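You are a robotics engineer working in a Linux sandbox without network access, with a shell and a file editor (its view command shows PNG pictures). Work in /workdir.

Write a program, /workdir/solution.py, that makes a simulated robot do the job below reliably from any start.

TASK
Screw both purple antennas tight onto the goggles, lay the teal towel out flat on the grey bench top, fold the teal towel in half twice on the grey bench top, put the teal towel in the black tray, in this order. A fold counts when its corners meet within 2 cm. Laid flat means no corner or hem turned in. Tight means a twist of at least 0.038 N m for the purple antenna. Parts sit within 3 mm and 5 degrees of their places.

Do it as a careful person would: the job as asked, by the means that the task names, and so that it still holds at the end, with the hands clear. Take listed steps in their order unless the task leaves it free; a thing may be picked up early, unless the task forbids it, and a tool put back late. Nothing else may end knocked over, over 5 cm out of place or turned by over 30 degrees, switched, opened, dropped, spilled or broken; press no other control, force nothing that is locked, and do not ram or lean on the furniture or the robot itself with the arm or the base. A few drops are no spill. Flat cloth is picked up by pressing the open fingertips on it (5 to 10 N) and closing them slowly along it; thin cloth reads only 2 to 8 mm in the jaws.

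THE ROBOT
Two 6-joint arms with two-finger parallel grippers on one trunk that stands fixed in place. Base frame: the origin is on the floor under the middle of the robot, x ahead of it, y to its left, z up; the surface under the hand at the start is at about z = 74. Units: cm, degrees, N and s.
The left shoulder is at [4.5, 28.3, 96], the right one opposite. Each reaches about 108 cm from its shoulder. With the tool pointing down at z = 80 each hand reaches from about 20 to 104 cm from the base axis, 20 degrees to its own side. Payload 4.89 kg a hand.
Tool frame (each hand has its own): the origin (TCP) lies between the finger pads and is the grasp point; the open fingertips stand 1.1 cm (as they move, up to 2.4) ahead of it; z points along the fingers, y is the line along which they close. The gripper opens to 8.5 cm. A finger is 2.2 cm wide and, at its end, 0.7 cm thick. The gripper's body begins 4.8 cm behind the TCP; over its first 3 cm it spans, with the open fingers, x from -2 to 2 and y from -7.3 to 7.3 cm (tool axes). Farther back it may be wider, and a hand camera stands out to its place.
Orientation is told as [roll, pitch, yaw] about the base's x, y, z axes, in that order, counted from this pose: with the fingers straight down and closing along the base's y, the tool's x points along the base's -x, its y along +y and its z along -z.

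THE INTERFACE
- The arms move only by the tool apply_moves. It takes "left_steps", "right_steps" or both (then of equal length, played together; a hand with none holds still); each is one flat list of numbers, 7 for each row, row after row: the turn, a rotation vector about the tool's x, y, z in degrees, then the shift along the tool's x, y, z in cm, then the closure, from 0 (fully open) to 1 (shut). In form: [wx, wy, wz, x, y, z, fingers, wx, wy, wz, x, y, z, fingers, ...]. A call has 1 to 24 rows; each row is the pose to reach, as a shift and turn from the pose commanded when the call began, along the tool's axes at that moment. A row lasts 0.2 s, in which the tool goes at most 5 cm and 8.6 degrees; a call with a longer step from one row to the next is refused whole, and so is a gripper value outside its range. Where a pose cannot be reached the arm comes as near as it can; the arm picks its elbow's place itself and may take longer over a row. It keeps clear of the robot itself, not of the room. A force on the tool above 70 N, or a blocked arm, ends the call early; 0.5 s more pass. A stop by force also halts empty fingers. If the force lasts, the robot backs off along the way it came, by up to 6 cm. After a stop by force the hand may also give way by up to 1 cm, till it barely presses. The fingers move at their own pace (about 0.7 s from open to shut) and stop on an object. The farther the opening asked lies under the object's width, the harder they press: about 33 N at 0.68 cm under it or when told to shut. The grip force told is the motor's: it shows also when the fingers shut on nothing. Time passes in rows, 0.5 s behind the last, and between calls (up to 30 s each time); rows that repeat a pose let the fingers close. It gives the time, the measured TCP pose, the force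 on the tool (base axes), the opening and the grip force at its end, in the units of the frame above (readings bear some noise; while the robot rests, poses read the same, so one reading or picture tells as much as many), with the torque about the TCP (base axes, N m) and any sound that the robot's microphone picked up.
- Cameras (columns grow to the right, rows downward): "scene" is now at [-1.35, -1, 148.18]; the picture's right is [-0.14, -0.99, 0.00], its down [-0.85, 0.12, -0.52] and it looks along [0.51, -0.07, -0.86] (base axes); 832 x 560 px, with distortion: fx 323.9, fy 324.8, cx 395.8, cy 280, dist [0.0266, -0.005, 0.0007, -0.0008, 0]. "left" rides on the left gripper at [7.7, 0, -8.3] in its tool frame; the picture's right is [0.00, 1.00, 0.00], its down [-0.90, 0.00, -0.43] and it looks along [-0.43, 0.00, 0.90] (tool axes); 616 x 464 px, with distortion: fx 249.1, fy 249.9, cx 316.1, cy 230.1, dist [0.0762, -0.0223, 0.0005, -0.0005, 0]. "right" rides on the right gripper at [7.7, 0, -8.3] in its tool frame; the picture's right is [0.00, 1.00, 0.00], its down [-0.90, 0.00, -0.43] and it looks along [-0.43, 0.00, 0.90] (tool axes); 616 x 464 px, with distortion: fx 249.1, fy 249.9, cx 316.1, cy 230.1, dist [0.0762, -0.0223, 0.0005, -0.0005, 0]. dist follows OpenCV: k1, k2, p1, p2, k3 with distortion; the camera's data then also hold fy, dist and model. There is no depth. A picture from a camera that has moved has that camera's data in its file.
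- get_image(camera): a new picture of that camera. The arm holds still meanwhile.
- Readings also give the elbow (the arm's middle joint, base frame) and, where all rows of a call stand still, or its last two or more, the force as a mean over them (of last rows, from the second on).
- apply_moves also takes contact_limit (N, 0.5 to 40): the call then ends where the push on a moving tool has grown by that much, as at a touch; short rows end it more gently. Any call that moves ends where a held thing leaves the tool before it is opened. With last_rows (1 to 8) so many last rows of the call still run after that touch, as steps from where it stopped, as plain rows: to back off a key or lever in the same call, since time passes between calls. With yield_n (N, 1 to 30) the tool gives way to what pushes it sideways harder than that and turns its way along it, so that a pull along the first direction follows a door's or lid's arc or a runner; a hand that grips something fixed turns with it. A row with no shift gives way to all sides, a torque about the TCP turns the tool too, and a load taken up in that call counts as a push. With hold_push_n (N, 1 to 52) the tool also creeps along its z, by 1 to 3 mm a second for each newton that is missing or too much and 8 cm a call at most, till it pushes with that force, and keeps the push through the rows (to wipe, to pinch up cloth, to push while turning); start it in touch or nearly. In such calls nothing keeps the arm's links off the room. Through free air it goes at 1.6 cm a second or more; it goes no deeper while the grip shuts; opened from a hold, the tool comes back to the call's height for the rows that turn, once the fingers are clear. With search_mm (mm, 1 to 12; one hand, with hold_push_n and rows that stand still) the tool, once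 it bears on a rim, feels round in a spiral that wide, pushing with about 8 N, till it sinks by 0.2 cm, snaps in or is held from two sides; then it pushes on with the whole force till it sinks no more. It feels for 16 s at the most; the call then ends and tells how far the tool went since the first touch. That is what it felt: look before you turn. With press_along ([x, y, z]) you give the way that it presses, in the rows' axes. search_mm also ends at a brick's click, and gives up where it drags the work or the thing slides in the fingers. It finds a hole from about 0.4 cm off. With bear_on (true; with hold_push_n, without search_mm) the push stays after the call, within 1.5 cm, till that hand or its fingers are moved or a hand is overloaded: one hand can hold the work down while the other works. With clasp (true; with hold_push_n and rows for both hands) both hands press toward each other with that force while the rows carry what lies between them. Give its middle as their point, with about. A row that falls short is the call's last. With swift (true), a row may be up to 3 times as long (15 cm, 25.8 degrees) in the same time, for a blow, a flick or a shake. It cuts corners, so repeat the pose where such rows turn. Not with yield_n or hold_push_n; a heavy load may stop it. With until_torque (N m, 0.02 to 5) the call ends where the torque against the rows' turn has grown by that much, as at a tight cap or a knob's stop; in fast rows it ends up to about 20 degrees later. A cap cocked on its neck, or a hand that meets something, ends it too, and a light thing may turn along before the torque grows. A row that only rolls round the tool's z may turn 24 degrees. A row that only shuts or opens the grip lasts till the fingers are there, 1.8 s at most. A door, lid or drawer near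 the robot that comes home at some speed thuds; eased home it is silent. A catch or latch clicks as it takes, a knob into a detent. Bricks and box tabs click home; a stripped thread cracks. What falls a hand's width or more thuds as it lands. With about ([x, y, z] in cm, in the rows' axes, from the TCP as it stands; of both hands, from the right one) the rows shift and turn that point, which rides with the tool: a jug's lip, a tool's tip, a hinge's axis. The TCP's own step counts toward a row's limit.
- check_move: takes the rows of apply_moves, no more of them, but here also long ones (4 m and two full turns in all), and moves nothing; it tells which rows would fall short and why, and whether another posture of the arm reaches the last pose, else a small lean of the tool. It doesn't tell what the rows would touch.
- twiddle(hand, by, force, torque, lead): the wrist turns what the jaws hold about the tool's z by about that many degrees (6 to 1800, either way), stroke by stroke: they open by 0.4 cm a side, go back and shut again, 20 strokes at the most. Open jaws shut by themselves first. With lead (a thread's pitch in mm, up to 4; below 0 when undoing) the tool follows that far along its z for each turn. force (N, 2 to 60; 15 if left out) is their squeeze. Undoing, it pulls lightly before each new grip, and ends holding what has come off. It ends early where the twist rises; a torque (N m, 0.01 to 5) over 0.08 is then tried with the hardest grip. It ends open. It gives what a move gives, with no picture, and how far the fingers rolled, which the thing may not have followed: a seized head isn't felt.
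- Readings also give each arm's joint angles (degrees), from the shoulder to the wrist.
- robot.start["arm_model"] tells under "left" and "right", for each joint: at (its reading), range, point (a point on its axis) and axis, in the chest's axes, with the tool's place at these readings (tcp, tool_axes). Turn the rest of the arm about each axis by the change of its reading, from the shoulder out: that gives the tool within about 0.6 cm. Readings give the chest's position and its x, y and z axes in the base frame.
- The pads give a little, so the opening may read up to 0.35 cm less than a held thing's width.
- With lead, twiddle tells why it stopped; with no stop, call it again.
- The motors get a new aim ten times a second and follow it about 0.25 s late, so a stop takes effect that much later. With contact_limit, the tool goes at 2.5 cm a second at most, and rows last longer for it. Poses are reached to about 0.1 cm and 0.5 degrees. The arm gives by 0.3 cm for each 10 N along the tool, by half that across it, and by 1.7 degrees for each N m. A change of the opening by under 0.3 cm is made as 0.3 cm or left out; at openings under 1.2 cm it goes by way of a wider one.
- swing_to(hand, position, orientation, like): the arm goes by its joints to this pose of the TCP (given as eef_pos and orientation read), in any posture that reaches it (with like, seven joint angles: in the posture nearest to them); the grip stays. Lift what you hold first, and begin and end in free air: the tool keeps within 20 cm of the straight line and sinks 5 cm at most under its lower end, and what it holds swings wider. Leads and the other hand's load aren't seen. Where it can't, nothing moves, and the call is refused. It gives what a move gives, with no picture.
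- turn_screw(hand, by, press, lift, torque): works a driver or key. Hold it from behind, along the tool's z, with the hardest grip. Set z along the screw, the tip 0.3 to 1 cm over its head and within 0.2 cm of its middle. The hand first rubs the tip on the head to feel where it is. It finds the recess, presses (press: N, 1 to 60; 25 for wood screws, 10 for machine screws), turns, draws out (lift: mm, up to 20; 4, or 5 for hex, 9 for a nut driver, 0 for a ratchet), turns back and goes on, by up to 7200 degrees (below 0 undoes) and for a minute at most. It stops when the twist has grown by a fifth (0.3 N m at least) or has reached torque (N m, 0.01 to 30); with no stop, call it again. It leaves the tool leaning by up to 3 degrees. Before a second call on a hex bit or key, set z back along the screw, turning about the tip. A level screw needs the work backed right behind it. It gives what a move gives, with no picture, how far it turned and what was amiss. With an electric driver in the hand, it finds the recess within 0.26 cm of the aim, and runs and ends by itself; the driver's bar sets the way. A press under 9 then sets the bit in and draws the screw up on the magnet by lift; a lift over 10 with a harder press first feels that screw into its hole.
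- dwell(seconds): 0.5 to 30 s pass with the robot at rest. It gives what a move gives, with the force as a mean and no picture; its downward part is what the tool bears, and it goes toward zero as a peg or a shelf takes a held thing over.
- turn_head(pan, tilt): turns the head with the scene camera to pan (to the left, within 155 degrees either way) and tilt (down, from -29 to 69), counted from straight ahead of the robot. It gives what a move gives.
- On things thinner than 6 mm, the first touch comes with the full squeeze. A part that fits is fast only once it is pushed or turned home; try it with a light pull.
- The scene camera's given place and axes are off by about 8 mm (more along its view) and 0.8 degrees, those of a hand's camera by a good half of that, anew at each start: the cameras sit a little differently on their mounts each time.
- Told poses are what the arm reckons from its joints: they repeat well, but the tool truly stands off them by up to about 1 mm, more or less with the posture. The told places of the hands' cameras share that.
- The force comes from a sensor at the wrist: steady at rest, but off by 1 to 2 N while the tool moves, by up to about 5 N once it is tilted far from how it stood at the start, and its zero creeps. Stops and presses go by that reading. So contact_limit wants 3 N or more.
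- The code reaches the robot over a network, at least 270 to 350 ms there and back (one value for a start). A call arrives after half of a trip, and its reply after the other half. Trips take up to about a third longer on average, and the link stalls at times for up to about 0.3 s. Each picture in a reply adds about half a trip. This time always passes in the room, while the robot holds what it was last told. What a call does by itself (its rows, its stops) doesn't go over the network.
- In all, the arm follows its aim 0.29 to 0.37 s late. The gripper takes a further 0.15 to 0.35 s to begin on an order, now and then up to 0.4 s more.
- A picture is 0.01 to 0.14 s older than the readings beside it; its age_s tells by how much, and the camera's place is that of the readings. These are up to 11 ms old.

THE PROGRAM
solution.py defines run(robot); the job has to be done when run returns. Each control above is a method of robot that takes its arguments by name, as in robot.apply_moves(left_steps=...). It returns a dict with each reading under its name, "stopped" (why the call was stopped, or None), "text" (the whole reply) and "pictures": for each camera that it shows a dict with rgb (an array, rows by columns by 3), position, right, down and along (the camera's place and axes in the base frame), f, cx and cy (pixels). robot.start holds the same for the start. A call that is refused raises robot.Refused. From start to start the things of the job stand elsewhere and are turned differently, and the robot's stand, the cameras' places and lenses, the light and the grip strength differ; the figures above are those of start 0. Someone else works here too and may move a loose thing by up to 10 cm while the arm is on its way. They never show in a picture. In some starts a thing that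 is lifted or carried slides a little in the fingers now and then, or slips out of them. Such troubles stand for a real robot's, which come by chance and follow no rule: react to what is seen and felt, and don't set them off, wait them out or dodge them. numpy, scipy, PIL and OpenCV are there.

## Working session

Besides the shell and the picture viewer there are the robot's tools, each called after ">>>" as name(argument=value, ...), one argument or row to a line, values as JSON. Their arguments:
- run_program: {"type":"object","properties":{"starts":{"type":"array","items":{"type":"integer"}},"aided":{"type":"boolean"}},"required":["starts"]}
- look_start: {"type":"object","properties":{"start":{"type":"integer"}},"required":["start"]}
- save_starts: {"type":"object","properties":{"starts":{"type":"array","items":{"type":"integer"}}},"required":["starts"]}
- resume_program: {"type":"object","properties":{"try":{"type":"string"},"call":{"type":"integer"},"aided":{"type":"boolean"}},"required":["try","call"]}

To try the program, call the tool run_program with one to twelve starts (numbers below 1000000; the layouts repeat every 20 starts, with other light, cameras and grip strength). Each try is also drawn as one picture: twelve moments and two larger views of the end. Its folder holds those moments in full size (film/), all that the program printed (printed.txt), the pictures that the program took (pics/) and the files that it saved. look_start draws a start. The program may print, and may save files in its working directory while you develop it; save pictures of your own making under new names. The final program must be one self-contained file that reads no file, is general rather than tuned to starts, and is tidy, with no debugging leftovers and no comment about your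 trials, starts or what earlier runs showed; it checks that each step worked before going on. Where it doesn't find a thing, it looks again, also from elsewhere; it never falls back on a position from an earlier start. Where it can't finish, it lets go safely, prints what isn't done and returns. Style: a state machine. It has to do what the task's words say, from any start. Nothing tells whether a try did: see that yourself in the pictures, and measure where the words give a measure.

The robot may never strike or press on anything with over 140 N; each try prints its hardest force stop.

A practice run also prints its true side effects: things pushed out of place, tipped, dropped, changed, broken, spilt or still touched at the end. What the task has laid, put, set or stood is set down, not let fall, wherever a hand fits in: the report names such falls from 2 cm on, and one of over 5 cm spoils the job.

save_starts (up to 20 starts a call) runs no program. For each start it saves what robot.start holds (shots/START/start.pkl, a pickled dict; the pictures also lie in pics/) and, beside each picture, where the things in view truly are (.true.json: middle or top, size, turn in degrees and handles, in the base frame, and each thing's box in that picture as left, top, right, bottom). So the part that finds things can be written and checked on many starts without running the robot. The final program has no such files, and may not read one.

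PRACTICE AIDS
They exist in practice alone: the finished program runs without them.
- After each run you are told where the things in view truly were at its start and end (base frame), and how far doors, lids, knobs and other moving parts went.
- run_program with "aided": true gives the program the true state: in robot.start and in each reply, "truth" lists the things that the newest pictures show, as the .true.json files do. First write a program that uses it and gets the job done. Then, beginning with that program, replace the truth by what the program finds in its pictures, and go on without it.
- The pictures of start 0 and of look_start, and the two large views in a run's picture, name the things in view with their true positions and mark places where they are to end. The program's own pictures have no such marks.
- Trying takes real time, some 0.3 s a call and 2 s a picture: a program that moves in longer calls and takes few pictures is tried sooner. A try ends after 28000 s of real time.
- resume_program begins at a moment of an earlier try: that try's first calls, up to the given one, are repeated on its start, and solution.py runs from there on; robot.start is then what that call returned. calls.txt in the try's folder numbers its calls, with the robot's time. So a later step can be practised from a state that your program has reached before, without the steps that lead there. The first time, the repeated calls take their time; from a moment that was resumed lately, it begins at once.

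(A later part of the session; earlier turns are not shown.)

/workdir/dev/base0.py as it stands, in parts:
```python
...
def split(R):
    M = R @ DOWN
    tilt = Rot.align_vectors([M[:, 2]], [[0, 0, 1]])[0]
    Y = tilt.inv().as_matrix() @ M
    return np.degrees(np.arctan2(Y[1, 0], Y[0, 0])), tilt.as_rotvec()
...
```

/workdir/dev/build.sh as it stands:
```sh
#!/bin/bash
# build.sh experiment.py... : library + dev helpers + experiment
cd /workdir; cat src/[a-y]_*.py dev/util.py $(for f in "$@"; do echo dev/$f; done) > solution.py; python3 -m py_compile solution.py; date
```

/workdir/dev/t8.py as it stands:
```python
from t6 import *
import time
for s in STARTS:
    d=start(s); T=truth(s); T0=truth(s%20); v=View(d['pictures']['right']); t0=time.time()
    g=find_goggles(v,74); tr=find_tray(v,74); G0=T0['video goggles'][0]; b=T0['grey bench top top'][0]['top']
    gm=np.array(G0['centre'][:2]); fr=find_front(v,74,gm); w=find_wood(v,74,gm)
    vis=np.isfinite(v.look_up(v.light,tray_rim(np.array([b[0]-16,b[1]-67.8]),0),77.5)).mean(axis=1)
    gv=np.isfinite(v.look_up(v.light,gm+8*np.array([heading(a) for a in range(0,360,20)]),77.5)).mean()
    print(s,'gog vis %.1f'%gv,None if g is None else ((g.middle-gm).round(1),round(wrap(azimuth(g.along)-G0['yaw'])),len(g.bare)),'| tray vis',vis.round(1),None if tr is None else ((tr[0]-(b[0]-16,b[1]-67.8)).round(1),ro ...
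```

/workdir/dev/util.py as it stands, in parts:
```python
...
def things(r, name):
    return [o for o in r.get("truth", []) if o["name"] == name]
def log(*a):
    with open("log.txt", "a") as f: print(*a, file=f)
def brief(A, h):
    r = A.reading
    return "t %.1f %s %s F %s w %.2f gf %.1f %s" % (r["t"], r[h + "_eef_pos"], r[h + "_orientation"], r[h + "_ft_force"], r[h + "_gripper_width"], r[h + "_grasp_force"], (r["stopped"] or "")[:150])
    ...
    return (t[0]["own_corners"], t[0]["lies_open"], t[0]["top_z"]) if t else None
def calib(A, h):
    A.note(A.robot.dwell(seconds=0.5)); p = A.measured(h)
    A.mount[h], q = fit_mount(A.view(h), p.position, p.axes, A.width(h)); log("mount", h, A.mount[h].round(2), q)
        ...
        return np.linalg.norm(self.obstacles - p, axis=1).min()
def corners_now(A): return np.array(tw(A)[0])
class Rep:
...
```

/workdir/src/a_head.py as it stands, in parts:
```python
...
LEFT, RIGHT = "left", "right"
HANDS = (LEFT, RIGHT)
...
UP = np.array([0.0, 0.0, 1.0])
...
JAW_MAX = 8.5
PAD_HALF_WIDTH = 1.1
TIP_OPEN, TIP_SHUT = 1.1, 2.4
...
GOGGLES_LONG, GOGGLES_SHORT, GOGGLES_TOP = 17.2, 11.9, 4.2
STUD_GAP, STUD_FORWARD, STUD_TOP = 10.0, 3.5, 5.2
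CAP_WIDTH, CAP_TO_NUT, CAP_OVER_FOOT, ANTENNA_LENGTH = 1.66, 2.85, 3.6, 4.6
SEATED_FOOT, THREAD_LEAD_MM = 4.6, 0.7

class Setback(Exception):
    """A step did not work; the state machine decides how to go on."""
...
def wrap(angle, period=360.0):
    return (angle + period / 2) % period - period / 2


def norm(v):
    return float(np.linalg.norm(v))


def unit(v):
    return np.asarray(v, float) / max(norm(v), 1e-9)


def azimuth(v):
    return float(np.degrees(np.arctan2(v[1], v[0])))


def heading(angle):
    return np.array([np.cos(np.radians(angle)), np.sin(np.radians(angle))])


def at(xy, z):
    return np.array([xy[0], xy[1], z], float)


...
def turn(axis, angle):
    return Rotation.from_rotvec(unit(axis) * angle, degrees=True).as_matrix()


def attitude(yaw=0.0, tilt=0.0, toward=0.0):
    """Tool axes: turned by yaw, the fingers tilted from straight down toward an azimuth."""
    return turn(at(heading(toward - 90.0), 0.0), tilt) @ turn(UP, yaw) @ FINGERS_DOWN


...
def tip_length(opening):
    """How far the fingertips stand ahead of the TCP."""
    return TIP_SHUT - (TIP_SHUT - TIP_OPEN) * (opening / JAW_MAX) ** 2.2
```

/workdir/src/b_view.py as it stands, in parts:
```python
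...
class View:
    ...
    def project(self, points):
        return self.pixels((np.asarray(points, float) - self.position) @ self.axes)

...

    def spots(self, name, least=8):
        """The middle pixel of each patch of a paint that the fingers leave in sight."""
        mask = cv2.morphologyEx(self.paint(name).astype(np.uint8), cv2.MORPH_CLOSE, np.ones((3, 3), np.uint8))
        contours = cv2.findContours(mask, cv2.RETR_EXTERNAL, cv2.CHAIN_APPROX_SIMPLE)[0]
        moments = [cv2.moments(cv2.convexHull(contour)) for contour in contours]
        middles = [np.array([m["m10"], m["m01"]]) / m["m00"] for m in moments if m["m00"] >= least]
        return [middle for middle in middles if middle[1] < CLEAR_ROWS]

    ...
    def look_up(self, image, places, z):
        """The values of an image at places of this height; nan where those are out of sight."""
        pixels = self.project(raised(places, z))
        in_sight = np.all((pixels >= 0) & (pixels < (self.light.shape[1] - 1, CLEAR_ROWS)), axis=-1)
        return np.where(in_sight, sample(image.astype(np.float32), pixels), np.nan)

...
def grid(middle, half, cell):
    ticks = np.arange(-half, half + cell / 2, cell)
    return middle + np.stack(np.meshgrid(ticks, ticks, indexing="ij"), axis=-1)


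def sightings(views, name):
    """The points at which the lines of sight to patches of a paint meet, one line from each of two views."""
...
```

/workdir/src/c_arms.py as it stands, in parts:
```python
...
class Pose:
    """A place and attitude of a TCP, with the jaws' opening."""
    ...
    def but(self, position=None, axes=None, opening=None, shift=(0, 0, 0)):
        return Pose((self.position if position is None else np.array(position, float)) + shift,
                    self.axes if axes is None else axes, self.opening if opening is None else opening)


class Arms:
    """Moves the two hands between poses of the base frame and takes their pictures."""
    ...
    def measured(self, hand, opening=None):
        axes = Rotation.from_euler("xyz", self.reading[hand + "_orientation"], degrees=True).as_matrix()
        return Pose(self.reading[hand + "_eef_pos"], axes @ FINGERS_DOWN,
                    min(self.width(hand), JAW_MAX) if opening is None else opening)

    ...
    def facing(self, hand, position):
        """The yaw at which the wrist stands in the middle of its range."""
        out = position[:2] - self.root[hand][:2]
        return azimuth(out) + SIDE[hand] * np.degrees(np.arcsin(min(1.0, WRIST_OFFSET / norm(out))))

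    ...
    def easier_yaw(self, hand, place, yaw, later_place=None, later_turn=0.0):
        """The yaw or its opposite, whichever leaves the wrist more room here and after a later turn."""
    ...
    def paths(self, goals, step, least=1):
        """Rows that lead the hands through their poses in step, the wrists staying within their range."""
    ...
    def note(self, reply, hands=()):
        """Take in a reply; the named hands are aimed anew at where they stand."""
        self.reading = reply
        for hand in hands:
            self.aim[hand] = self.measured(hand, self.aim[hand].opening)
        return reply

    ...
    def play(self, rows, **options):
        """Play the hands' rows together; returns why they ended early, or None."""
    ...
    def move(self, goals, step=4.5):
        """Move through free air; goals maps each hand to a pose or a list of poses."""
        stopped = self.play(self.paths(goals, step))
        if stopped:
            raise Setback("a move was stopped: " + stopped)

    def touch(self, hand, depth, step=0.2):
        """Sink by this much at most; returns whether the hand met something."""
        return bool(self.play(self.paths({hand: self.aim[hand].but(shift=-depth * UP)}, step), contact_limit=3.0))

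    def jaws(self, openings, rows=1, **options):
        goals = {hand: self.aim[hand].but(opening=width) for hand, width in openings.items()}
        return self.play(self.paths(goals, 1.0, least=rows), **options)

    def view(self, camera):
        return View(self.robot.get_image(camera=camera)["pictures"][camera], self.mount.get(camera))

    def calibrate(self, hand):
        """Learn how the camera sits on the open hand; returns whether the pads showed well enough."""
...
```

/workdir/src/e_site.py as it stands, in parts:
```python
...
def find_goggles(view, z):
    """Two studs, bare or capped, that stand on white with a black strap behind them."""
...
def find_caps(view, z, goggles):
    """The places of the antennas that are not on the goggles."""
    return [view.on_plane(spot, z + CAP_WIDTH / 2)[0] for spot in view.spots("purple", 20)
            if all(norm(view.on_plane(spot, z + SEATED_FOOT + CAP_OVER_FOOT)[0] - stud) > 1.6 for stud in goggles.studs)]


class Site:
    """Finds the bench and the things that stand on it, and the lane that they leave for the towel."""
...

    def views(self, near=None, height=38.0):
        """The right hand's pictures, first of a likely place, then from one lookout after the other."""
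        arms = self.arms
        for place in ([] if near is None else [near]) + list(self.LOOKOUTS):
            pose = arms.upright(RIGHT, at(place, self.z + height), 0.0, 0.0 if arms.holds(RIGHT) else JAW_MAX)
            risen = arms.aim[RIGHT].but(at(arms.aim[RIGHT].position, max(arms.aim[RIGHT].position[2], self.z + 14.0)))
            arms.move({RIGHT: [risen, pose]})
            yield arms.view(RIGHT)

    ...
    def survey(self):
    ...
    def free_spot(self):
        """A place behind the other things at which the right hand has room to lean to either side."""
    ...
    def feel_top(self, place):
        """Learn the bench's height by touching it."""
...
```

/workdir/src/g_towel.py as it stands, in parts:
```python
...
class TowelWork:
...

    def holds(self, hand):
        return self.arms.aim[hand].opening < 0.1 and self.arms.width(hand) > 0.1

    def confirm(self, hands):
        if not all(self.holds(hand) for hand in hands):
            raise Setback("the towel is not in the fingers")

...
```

View /workdir/v/a.png

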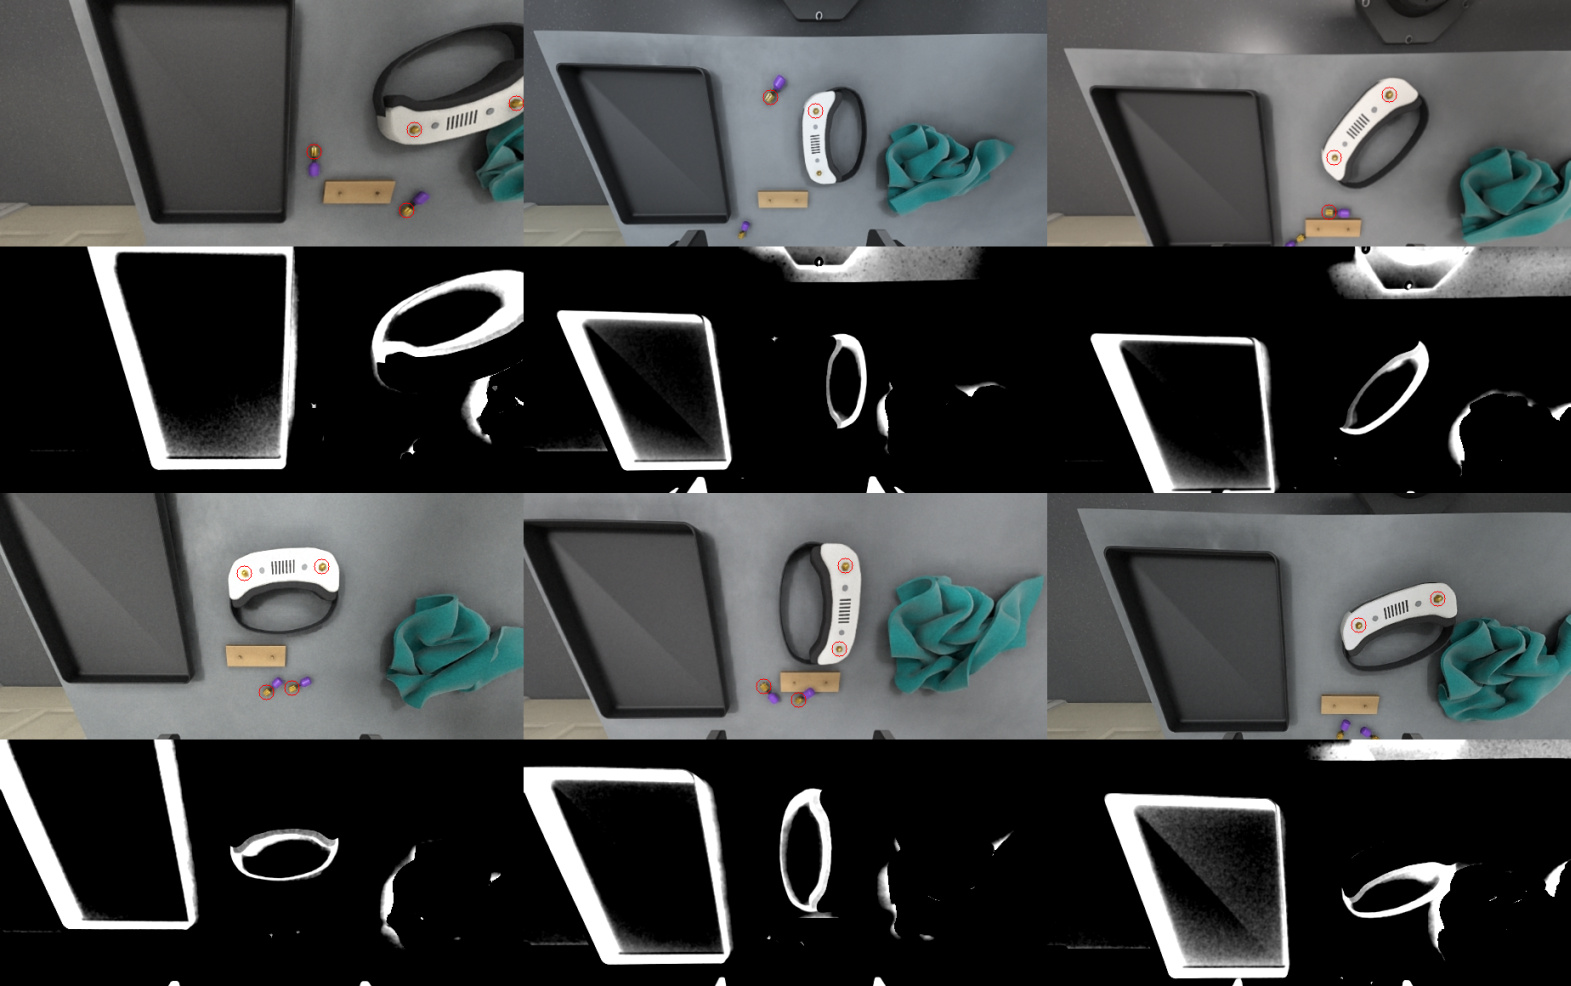

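```bash
cd /workdir && sed -i 's/STUD_GAP, STUD_FORWARD, STUD_TOP = 10.0, 3.5, 5.2/STUD_GAP, STUD_FORWARD, STUD_TOP = 11.0, 3.4, 5.2/' src/a_head.py && sed -i 's/def spots(self, name, least=8)/def spots(self, name, least=3)/' src/b_view.py && sed -i 's/height=38.0/height=33.0/' src/e_site.py
cat > src/f_antenna.py <<'E'


# ---------------------------------------------------------------- handling the antennas

class Antenna:
    """A loose antenna: the middles of its cap and of its nut, and the views that showed them."""

    def __init__(self, cap, nut, views):
        self.cap, self.nut, self.views = cap, nut, views
        self.axis = unit(cap - nut)
        self.bearing = azimuth(self.axis)
        self.slope = float(np.degrees(np.arcsin(self.axis[2])))

    def clutter(self, z):
        """The places round it that neither view shows as bare bench."""
        places = grid(self.cap[:2], 8.0, 0.1).reshape(-1, 2)
        bare = np.any([view.look_up(view.clutter(), places, z + 0.3) < 0.5 for view in self.views], axis=0)
        along, across = ((places - self.cap[:2]) @ heading(self.bearing + angle) for angle in (0.0, 90.0))
        own = (along < 1.45) & (along > -norm((self.cap - self.nut)[:2]) - 1.15) & (np.abs(across) < 1.15)
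        return places[~bare & ~own]

    def grips(self, z):
        """Ways to take it from above as (place, yaw, opening), those that leave the fingers most room first."""
        way, aside = heading(self.bearing), heading(self.bearing + 90.0)
        choices = [(self.cap[:2] + slide * way + shift * aside, self.bearing + skew, 3.1,
                    0.3 * abs(slide) + 0.6 * abs(shift) + 0.012 * abs(skew))
                   for slide in (0.0, 0.4, -0.4, 0.8) for shift in (0.0, 0.35, -0.35) for skew in (0, 15, -15, 30, -30)]
        if abs(self.slope) < 15.0:
            choices += [(self.cap[:2] - 1.3 * way + shift * aside, self.bearing + 90.0, ANTENNA_LENGTH + 1.4, 0.45 + 0.6 * abs(shift))
                        for shift in (0.0, 0.35, -0.35)]
        clutter = self.clutter(z)

        def merit(choice):
            place, yaw, opening, cost = choice
            beyond = np.abs((clutter - place) @ np.array([heading(yaw), heading(yaw + 90.0)]).T) - (PAD_HALF_WIDTH, opening / 2 + 0.8)
            gaps = np.linalg.norm(np.maximum(beyond, 0.0), axis=1)
            return gaps.min(initial=0.8) - min(0.01 * np.sum(gaps == 0), 2.0) - cost

        return [choice[:3] for choice in sorted(choices, key=merit, reverse=True)]


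class AntennaWork:
    """Brings an antenna to a free spot, stands it on its nut, takes it from above and screws it onto a stud."""

    LAID_BEARING = 90.0
    CARRY = 10.5
    GRIP_OVER_FOOT = 5.0

    def __init__(self, arms, site, spot):
        self.arms, self.site, self.spot = arms, site, spot

    def lift(self, height):
        aim = self.arms.aim[RIGHT]
        self.arms.move({RIGHT: aim.but(at(aim.position, max(aim.position[2], self.site.z + height)))})

    def look_twice(self, place, height, opening, wrist_turns):
        """Two views from opposite sides; the errors of the camera's mount cancel between them."""
        arms, views = self.arms, []
        for wrist_turn in wrist_turns:
            position = at(place, self.site.z + height)
            arms.move({RIGHT: arms.upright(RIGHT, position, arms.facing(RIGHT, position) + wrist_turn, opening)})
            views.append(arms.view(RIGHT))
        return views

    def examine(self, place, attempt=0):
        """The loose antenna at about this place, or None."""
        arms, z = self.arms, self.site.z
        first = 90.0 + (0.0, 60.0, -60.0)[attempt % 3]
        turns = sorted((first, first - 180.0), key=lambda t: abs(t - arms.wrist_turn(RIGHT, arms.aim[RIGHT].position, arms.yaw(RIGHT))))
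        views = self.look_twice(place, 13.0, JAW_MAX, turns)
        caps = [cap for cap in sightings(views, "purple") if norm(cap[:2] - place) < 4.0 and -1.0 < cap[2] - z < 7.0]
        if not caps:
            return None
        cap = min(caps, key=lambda cap: norm(cap[:2] - place) + 0.3 * abs(cap[2] - z))
        nut = min(sightings(views, "gold"), key=lambda nut: abs(norm(nut - cap) - CAP_TO_NUT), default=None)
        log("EXAM", cap.round(2), None if nut is None else nut.round(2), ants(arms))  # dev
        if nut is None or abs(norm(nut - cap) - CAP_TO_NUT) > 1.0:
            return None
        low = min(cap[2] - CAP_WIDTH / 2, nut[2] - 0.65)
        settle = (z - low) * UP if low < z + 1.2 else 0.0
        return Antenna(cap + settle, nut + settle, views)

    def close_on(self, *widths):
        """Shut the jaws gently and make sure that they hold something of one of these widths."""
        self.arms.jaws({RIGHT: min(widths[0], self.arms.aim[RIGHT].opening) - 0.7}, rows=4)
        self.arms.jaws({RIGHT: 0.0})
        log("  closed", brief(self.arms, RIGHT))  # dev
        self.confirm(*widths)

    def confirm(self, *widths):
        if not any(-0.45 < self.arms.width(RIGHT) - width < 0.5 for width in widths):
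            raise Setback("the antenna is not in the fingers")

    def set_down(self, pose, opening):
        """Lower what is held till it meets the bench, at about this pose, and let go."""
        arms = self.arms
        arms.move({RIGHT: [pose.but(at(pose.position, arms.aim[RIGHT].position[2])), pose.but(shift=1.0 * UP)]}, step=3.5)
        held = arms.holds(RIGHT)
        if not arms.touch(RIGHT, 2.0) or not held:
            raise Setback("the antenna was not set down")
        log("  set down %.2f" % (arms.measured(RIGHT).position[2] - pose.position[2]), brief(arms, RIGHT))  # dev
        arms.jaws({RIGHT: arms.width(RIGHT)})
        arms.jaws({RIGHT: opening}, rows=6)
        self.lift(13.0)

    def fetch(self, antenna, attempt):
        """Take a lying antenna from above and lay it down at the free spot, turned for the next grip."""
        arms, z = self.arms, self.site.z
        grips = antenna.grips(z)
        place, yaw, opening = grips[(0, 0, 6, 15, 30)[attempt % 5]]
        endwise = opening > ANTENNA_LENGTH
        turning = wrap(self.LAID_BEARING - antenna.bearing if endwise else self.LAID_BEARING - yaw)
        yaw = arms.easier_yaw(RIGHT, place, yaw, self.spot, turning)
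        axes = arms.upright(RIGHT, at(place, z + 3.0), yaw, opening).axes
        tips = at(place, max(antenna.cap[2] - CAP_WIDTH / 2, z) + 0.25)
        grip = Pose(tips - tip_length(opening - 1.4) * axes[:, 2] + PAD_HALF_WIDTH * abs(axes[2, 0]) * UP
                    + opening / 2 * abs(axes[2, 1]) * UP, axes, opening)
        log("FETCH", (place - antenna.cap[:2]).round(1), "skew %.0f open %.1f slope %.0f" % (wrap(yaw - antenna.bearing, 180), opening, antenna.slope))  # dev
        arms.move({RIGHT: [grip.but(grip.position - run * axes[:, 2]) for run in (10.0, 6.0)]})
        if arms.play(arms.paths({RIGHT: grip}, 0.5), contact_limit=4.0):
            if arms.measured(RIGHT).position[2] > grip.position[2] + 0.6:
                raise Setback("the fingers met something beside the antenna")
            arms.move({RIGHT: arms.aim[RIGHT].but(shift=0.15 * UP)})
        width = ANTENNA_LENGTH if endwise else CAP_WIDTH
        self.close_on(width)
        grip = arms.aim[RIGHT]
        self.lift(self.CARRY + TIP_SHUT)
        self.confirm(width)
        level = turn(np.cross(UP, antenna.axis), antenna.slope * (abs(antenna.slope) > 15.0))
        swing = turn(UP, turning) @ level
        self.set_down(Pose(at(self.spot, z + CAP_WIDTH / 2) + swing @ (grip.position - antenna.cap), swing @ grip.axes, 0.0),
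                      width + 1.8)

    def ready_to_stand(self, antenna):
        return (norm(antenna.cap[:2] - self.spot) < 3.5 and abs(antenna.slope) < 15.0
                and abs(wrap(antenna.bearing - self.LAID_BEARING)) < 30.0)

    def stand(self, antenna):
        """Take the cap with the fingers slanting toward the nut, turn the antenna upright and stand it on the spot."""
        arms, z = self.arms, self.site.z
        axes = attitude(antenna.bearing, 45.0, antenna.bearing + 180.0)
        grip = Pose(at(antenna.cap, z + 0.25) - axes @ (-PAD_HALF_WIDTH, 0.0, TIP_SHUT), axes, 3.6)
        arms.move({RIGHT: [grip.but(shift=9.0 * UP), grip.but(shift=2.0 * UP)]})
        if arms.play(arms.paths({RIGHT: grip}, 0.5), contact_limit=4.0):
            arms.move({RIGHT: arms.aim[RIGHT].but(shift=0.2 * UP)})
        self.close_on(CAP_WIDTH)
        grip = arms.measured(RIGHT, 0.0)
        swing = turn(np.cross(at(heading(antenna.bearing), 0.0), UP), 90.0 - LYING_SLOPE)
        upright = Pose(at(self.spot, z + CAP_OVER_FOOT) + swing @ (grip.position - at(antenna.cap, z + CAP_WIDTH / 2)),
                       swing @ grip.axes, 0.0)
        arms.move({RIGHT: [grip.but(shift=4.0 * UP), upright.but(shift=3.0 * UP)]})
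        self.confirm(CAP_WIDTH)
        self.set_down(upright, 4.4)

    def nut_in_hand(self, view):
        """The pixel of the held nut's upper rim, where the view is not disturbed by what lies behind."""
        pose = self.arms.measured(RIGHT)
        expected = view.project(pose.position + (self.GRIP_OVER_FOOT - 0.8) * pose.axes[:, 2])
        return min(view.spots("gold", 60), key=lambda spot: norm(spot - expected), default=np.zeros(2))

    def take_upright(self, antenna):
        """Take a standing antenna from above; returns where its foot is in the hand, and the nut's pixel."""
        arms = self.arms
        foot = at(antenna.cap, self.site.z)
        grip = Pose(foot + self.GRIP_OVER_FOOT * UP, attitude(arms.yaw(RIGHT)), 3.4)
        arms.move({RIGHT: grip.but(shift=3.5 * UP)})
        if arms.play(arms.paths({RIGHT: grip}, 0.5), contact_limit=4.0):
            raise Setback("the fingers met the standing antenna")
        self.centre(np.array([0.0, 0.0, self.GRIP_OVER_FOOT]), foot)
        self.close_on(CAP_WIDTH)
        pose = arms.measured(RIGHT)
        return pose.axes.T @ (foot - pose.position) * (1.0, 0.0, 1.0), self.nut_in_hand(arms.view(RIGHT))

    def centre(self, point, place):
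        """Bring a point of the tool frame right over a place."""
        arms = self.arms
        for _ in range(3):
            pose = arms.measured(RIGHT)
            off = (place - pose.position - pose.axes @ point)[:2]
            if norm(off) < 0.04:
                return
            arms.move({RIGHT: arms.aim[RIGHT].but(shift=at(off, 0.0))})

    def locate_stud(self, stud, nut_pixel):
        """The exact place of the bare stud that was seen at about this place, or None."""
        z = self.site.z
        views = self.look_twice(stud, STUD_TOP + self.GRIP_OVER_FOOT + 5.0, 0.0, (-25.0, 155.0))
        log("  nut pixel", nut_pixel.round(1), [self.nut_in_hand(view).round(1) for view in views])  # dev
        if norm(self.nut_in_hand(views[-1]) - nut_pixel) > 3.5:
            raise Setback("the antenna has slid in the fingers")
        points = [point for point in sightings(views, "gold") if norm(point[:2] - stud) < 2.5 and abs(point[2] - z - 4.7) < 1.2]
        log("STUD", [p.round(2) for p in points], true_studs(self.arms))  # dev
        return min(points, key=lambda point: norm(point[:2] - stud), default=None)

    def seat(self, foot, nut_pixel):
        """Set the held antenna's nut over a bare stud."""
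        arms, site = self.arms, self.site
        self.lift(self.CARRY + self.GRIP_OVER_FOOT)
        for attempt in range(3):
            if attempt:
                site.goggles = site.search("the goggles", lambda view: find_goggles(view, site.z), site.goggles.middle, 26.0)
            self.confirm(CAP_WIDTH)
            stud = self.locate_stud(site.goggles.bare[0], nut_pixel) if site.goggles.bare else None
            if stud is not None:
                break
        else:
            raise Setback("no bare stud can be seen")
        axes = attitude(arms.yaw(RIGHT))
        arms.move({RIGHT: Pose(at(stud, site.z + STUD_TOP + 0.5) - axes @ foot, axes, 0.0)}, step=2.0)
        self.centre(foot, stud)
        arms.touch(RIGHT, 1.8)
        for search in (False, True):
            if search:
                arms.play({RIGHT: [arms.aim[RIGHT]] * 4}, hold_push_n=6.0, search_mm=3.0)
            sunk = site.z + STUD_TOP - (arms.measured(RIGHT).position[2] - foot[2])
            log("SEAT sunk %.2f" % sunk, brief(arms, RIGHT), ants(arms))  # dev
            if sunk > 0.3:
                return stud
        raise Setback("the nut did not go over the stud")

    def screw(self):
        """Run the seated antenna down in two long strokes and tighten it; returns whether it came tight."""
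        arms = self.arms
        seat = arms.aim[RIGHT]
        for stroke in range(2):
            arms.play(arms.paths({RIGHT: seat.but(axes=turn(UP, -155.0) @ seat.axes)}, 1.0), hold_push_n=4.0)
            stopped = arms.play(arms.paths({RIGHT: seat.but(axes=turn(UP, -310.0) @ seat.axes)}, 1.0))
            log("  stroke", brief(arms, RIGHT), arms.reading["right_torque"], ants(arms))  # dev
            arms.jaws({RIGHT: 3.0})
            arms.move({RIGHT: seat.but(axes=turn(UP, -110.0 * stroke) @ seat.axes, opening=3.0)})
            if not stroke:
                self.close_on(CAP_WIDTH)
        for _ in range(3):
            reply = arms.note(arms.robot.twiddle(hand=RIGHT, by=360.0, force=15.0, torque=TIGHT_TWIST, lead=THREAD_LEAD_MM))
            arms.aim[RIGHT] = arms.measured(RIGHT)
            log("  twiddle", brief(arms, RIGHT), [l for l in reply["text"].split("\n") if l.startswith(("fingers", "strokes"))], ants(arms))  # dev
            if "twist" in (reply["stopped"] or ""):
                return True
        return False
E
python3 - <<'E'
p='/workdir/src/a_head.py'; s=open(p).read()
s=s.replace("SEATED_FOOT, THREAD_LEAD_MM = 4.6, 0.7","LYING_SLOPE, SEATED_FOOT, THREAD_LEAD_MM, TIGHT_TWIST = 3.0, 4.6, 0.7, 0.055")
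open(p,'w').write(s)
p='/workdir/dev/util.py'; s=open(p).read()
a=s.index("def calib"); b=s.index("def corners_now")
s=s[:a]+'''def ants(A):
    return [(o["centre"], o["yaw"], o["tilt"]) for o in things(A.reading, "purple antenna") + things(A.reading, "video goggles")]
def true_studs(A):
    return [(np.array(o["centre"][:2]) + k * 5.45 * heading(o["yaw"]) + 3.4 * heading(o["yaw"] - 90)).round(2) for o in things(A.reading, "video goggles") for k in (1, -1)]
'''+s[b:]
open(p,'w').write(s)
E
cat > dev/e41.py <<'E'
def run(robot):
    A = Arms(robot); site = Site(A)
    for h in HANDS: A.calibrate(h)
    A.move({LEFT: Pose(at(site.parking[LEFT], 104), attitude(), JAW_MAX)})
    site.survey(); b = things(robot.start, "grey bench top")[0]["top"]
    log("SITE t", A.reading["t"], "front %.1f" % (site.front - b[0] + 34.2), "tray", (site.tray - (b[0] - 16, b[1] - 67.8)).round(1), "%.0f" % site.tray_heading, site.goggles.middle.round(1), [c.round(1) for c in site.caps], len(site.wood), "right %.1f" % site.right, ants(A))
    spot = site.free_spot(); site.feel_top(spot); log("SPOT", spot - b[:2], spot, "z %.2f" % site.z, brief(A, RIGHT))
    W = AntennaWork(A, site, spot); done = 0; fails = 0; place = site.caps[0]; misses = 0
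    for it in range(16):
        try:
            a = W.examine(place, misses)
            if a is None:
                misses += 1
                place = site.search("an antenna", lambda v: min(find_caps(v, site.z, site.goggles), key=lambda c: norm(c - place), default=None), place, 26.0); continue
            if a.slope > 65:
                stud = W.seat(*W.take_upright(a))
                tight = W.screw(); W.lift(14); done += 1; log("TIGHT", tight, A.reading["t"])
                site.survey(); log("SURVEY", site.goggles.middle.round(1), site.goggles.bare, site.caps, ants(A))
                if done == 2: break
                place = site.caps[0]; continue
            if W.ready_to_stand(a): W.stand(a)
            else: W.fetch(a, fails)
            place = spot
        except (Setback, robot.Refused) as e:
            log("SETBACK", e, brief(A, RIGHT), ants(A)); fails += 1; A.view(RIGHT)
            if fails > 3: break
            if A.holds(RIGHT):
                W.lift(15.5); A.move({RIGHT: [A.aim[RIGHT].but(at(spot, 89.5)), A.aim[RIGHT].but(at(spot, 81))]}); A.touch(RIGHT, 5); place = spot
            A.jaws({RIGHT: A.width(RIGHT) + 1.5}, rows=4); W.lift(13)
    print("done", done, "fails", fails, "t", A.reading["t"])
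E
python3 - <<'E'
p='/workdir/src/g_towel.py'; s=open(p).read()
s=s.replace('''    def holds(self, hand):
        return self.arms.aim[hand].opening < 0.1 and self.arms.width(hand) > 0.1

''','').replace("self.holds(","self.arms.holds(")
open(p,'w').write(s)
E
bash dev/build.sh e41.py; cd dev; python3 t8.py | grep "gog vis [1]" | cut -c1-70
```

```text
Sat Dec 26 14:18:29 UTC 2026
2 gog vis 1.0 (array([-0.2,  0. ]), -1, 2) | tray vis [0. 1. 1. 1.] No
3 gog vis 1.0 (array([-0.3, -0.2]), 0, 2) | tray vis [1. 1. 0. 1.] Non
4 gog vis 1.0 (array([ 0.2, -0.4]), 0, 2) | tray vis [1. 1. 0. 1.] Non
7 gog vis 1.0 (array([0. , 0.3]), 0, 2) | tray vis [1. 1. 1. 1.] (arra
11 gog vis 1.0 (array([-0.8,  0.1]), 0, 2) | tray vis [1. 1. 1. 1.] (a
14 gog vis 1.0 (array([0.5, 0.2]), -1, 2) | tray vis [0.  0.7 1.  0.7]
16 gog vis 1.0 (array([-0.2,  1.5]), 0, 2) | tray vis [1. 1. 0. 1.] (a
19 gog vis 1.0 (array([-0.8, -0.7]), 0, 2) | tray vis [1. 1. 1. 1.] (a
101 gog vis 1.0 (array([-0.1, -0.2]), 0, 2) | tray vis [0. 1. 1. 1.] N
102 gog vis 1.0 (array([0.3, 0.3]), 0, 2) | tray vis [1.  1.  0.9 0.8]
104 gog vis 1.0 (array([0.2, 0.3]), 0, 2) | tray vis [0. 1. 1. 1.] Non
111 gog vis 1.0 (array([-0.2,  0.3]), 0, 2) | tray vis [0.  0.8 1.  0.
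113 gog vis 1.0 (array([-0.1, -0.2]), 0, 2) | tray vis [1. 1. 1. 1.] (
118 gog vis 1.0 (array([-0.8,  0.1]), 0, 2) | tray vis [1.  1.  0.  0.
119 gog vis 1.0 (array([ 0., -1.]), 0, 2) | tray vis [0.  0.9 1.  0.9]
```

```bash
cd /workdir && python3 - <<'E'
p='/workdir/src/f_antenna.py'; s=open(p).read()
a=s.index("        arms = self.arms\n        seat = arms.aim[RIGHT]"); b=s.index("        for _ in range(3):\n            reply = arms.note")
s=s[:a]+'''        arms = self.arms
        for stroke in range(2):
            if stroke:
                arms.move(self.rolled(155.0))
                self.close_on(CAP_WIDTH)
            arms.play(arms.paths(self.rolled(-155.0), 1.0), hold_push_n=4.0)
            log("  stroke", brief(arms, RIGHT), arms.reading["right_torque"], ants(arms))  # dev
            arms.jaws({RIGHT: 3.0})
        arms.move(self.rolled(45.0))
'''+s[b:]
s=s.replace('''    def screw(self):''','''    def rolled(self, wrist_turn):
        aim = self.arms.aim[RIGHT]
        angle = self.arms.wrist_turn(RIGHT, aim.position, self.arms.yaw(RIGHT)) - wrist_turn
        return {RIGHT: aim.but(axes=aim.axes @ turn(UP, angle))}

    def screw(self):''')
open(p,'w').write(s)
E
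bash dev/build.sh e41.py
```

```text
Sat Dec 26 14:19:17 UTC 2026
```

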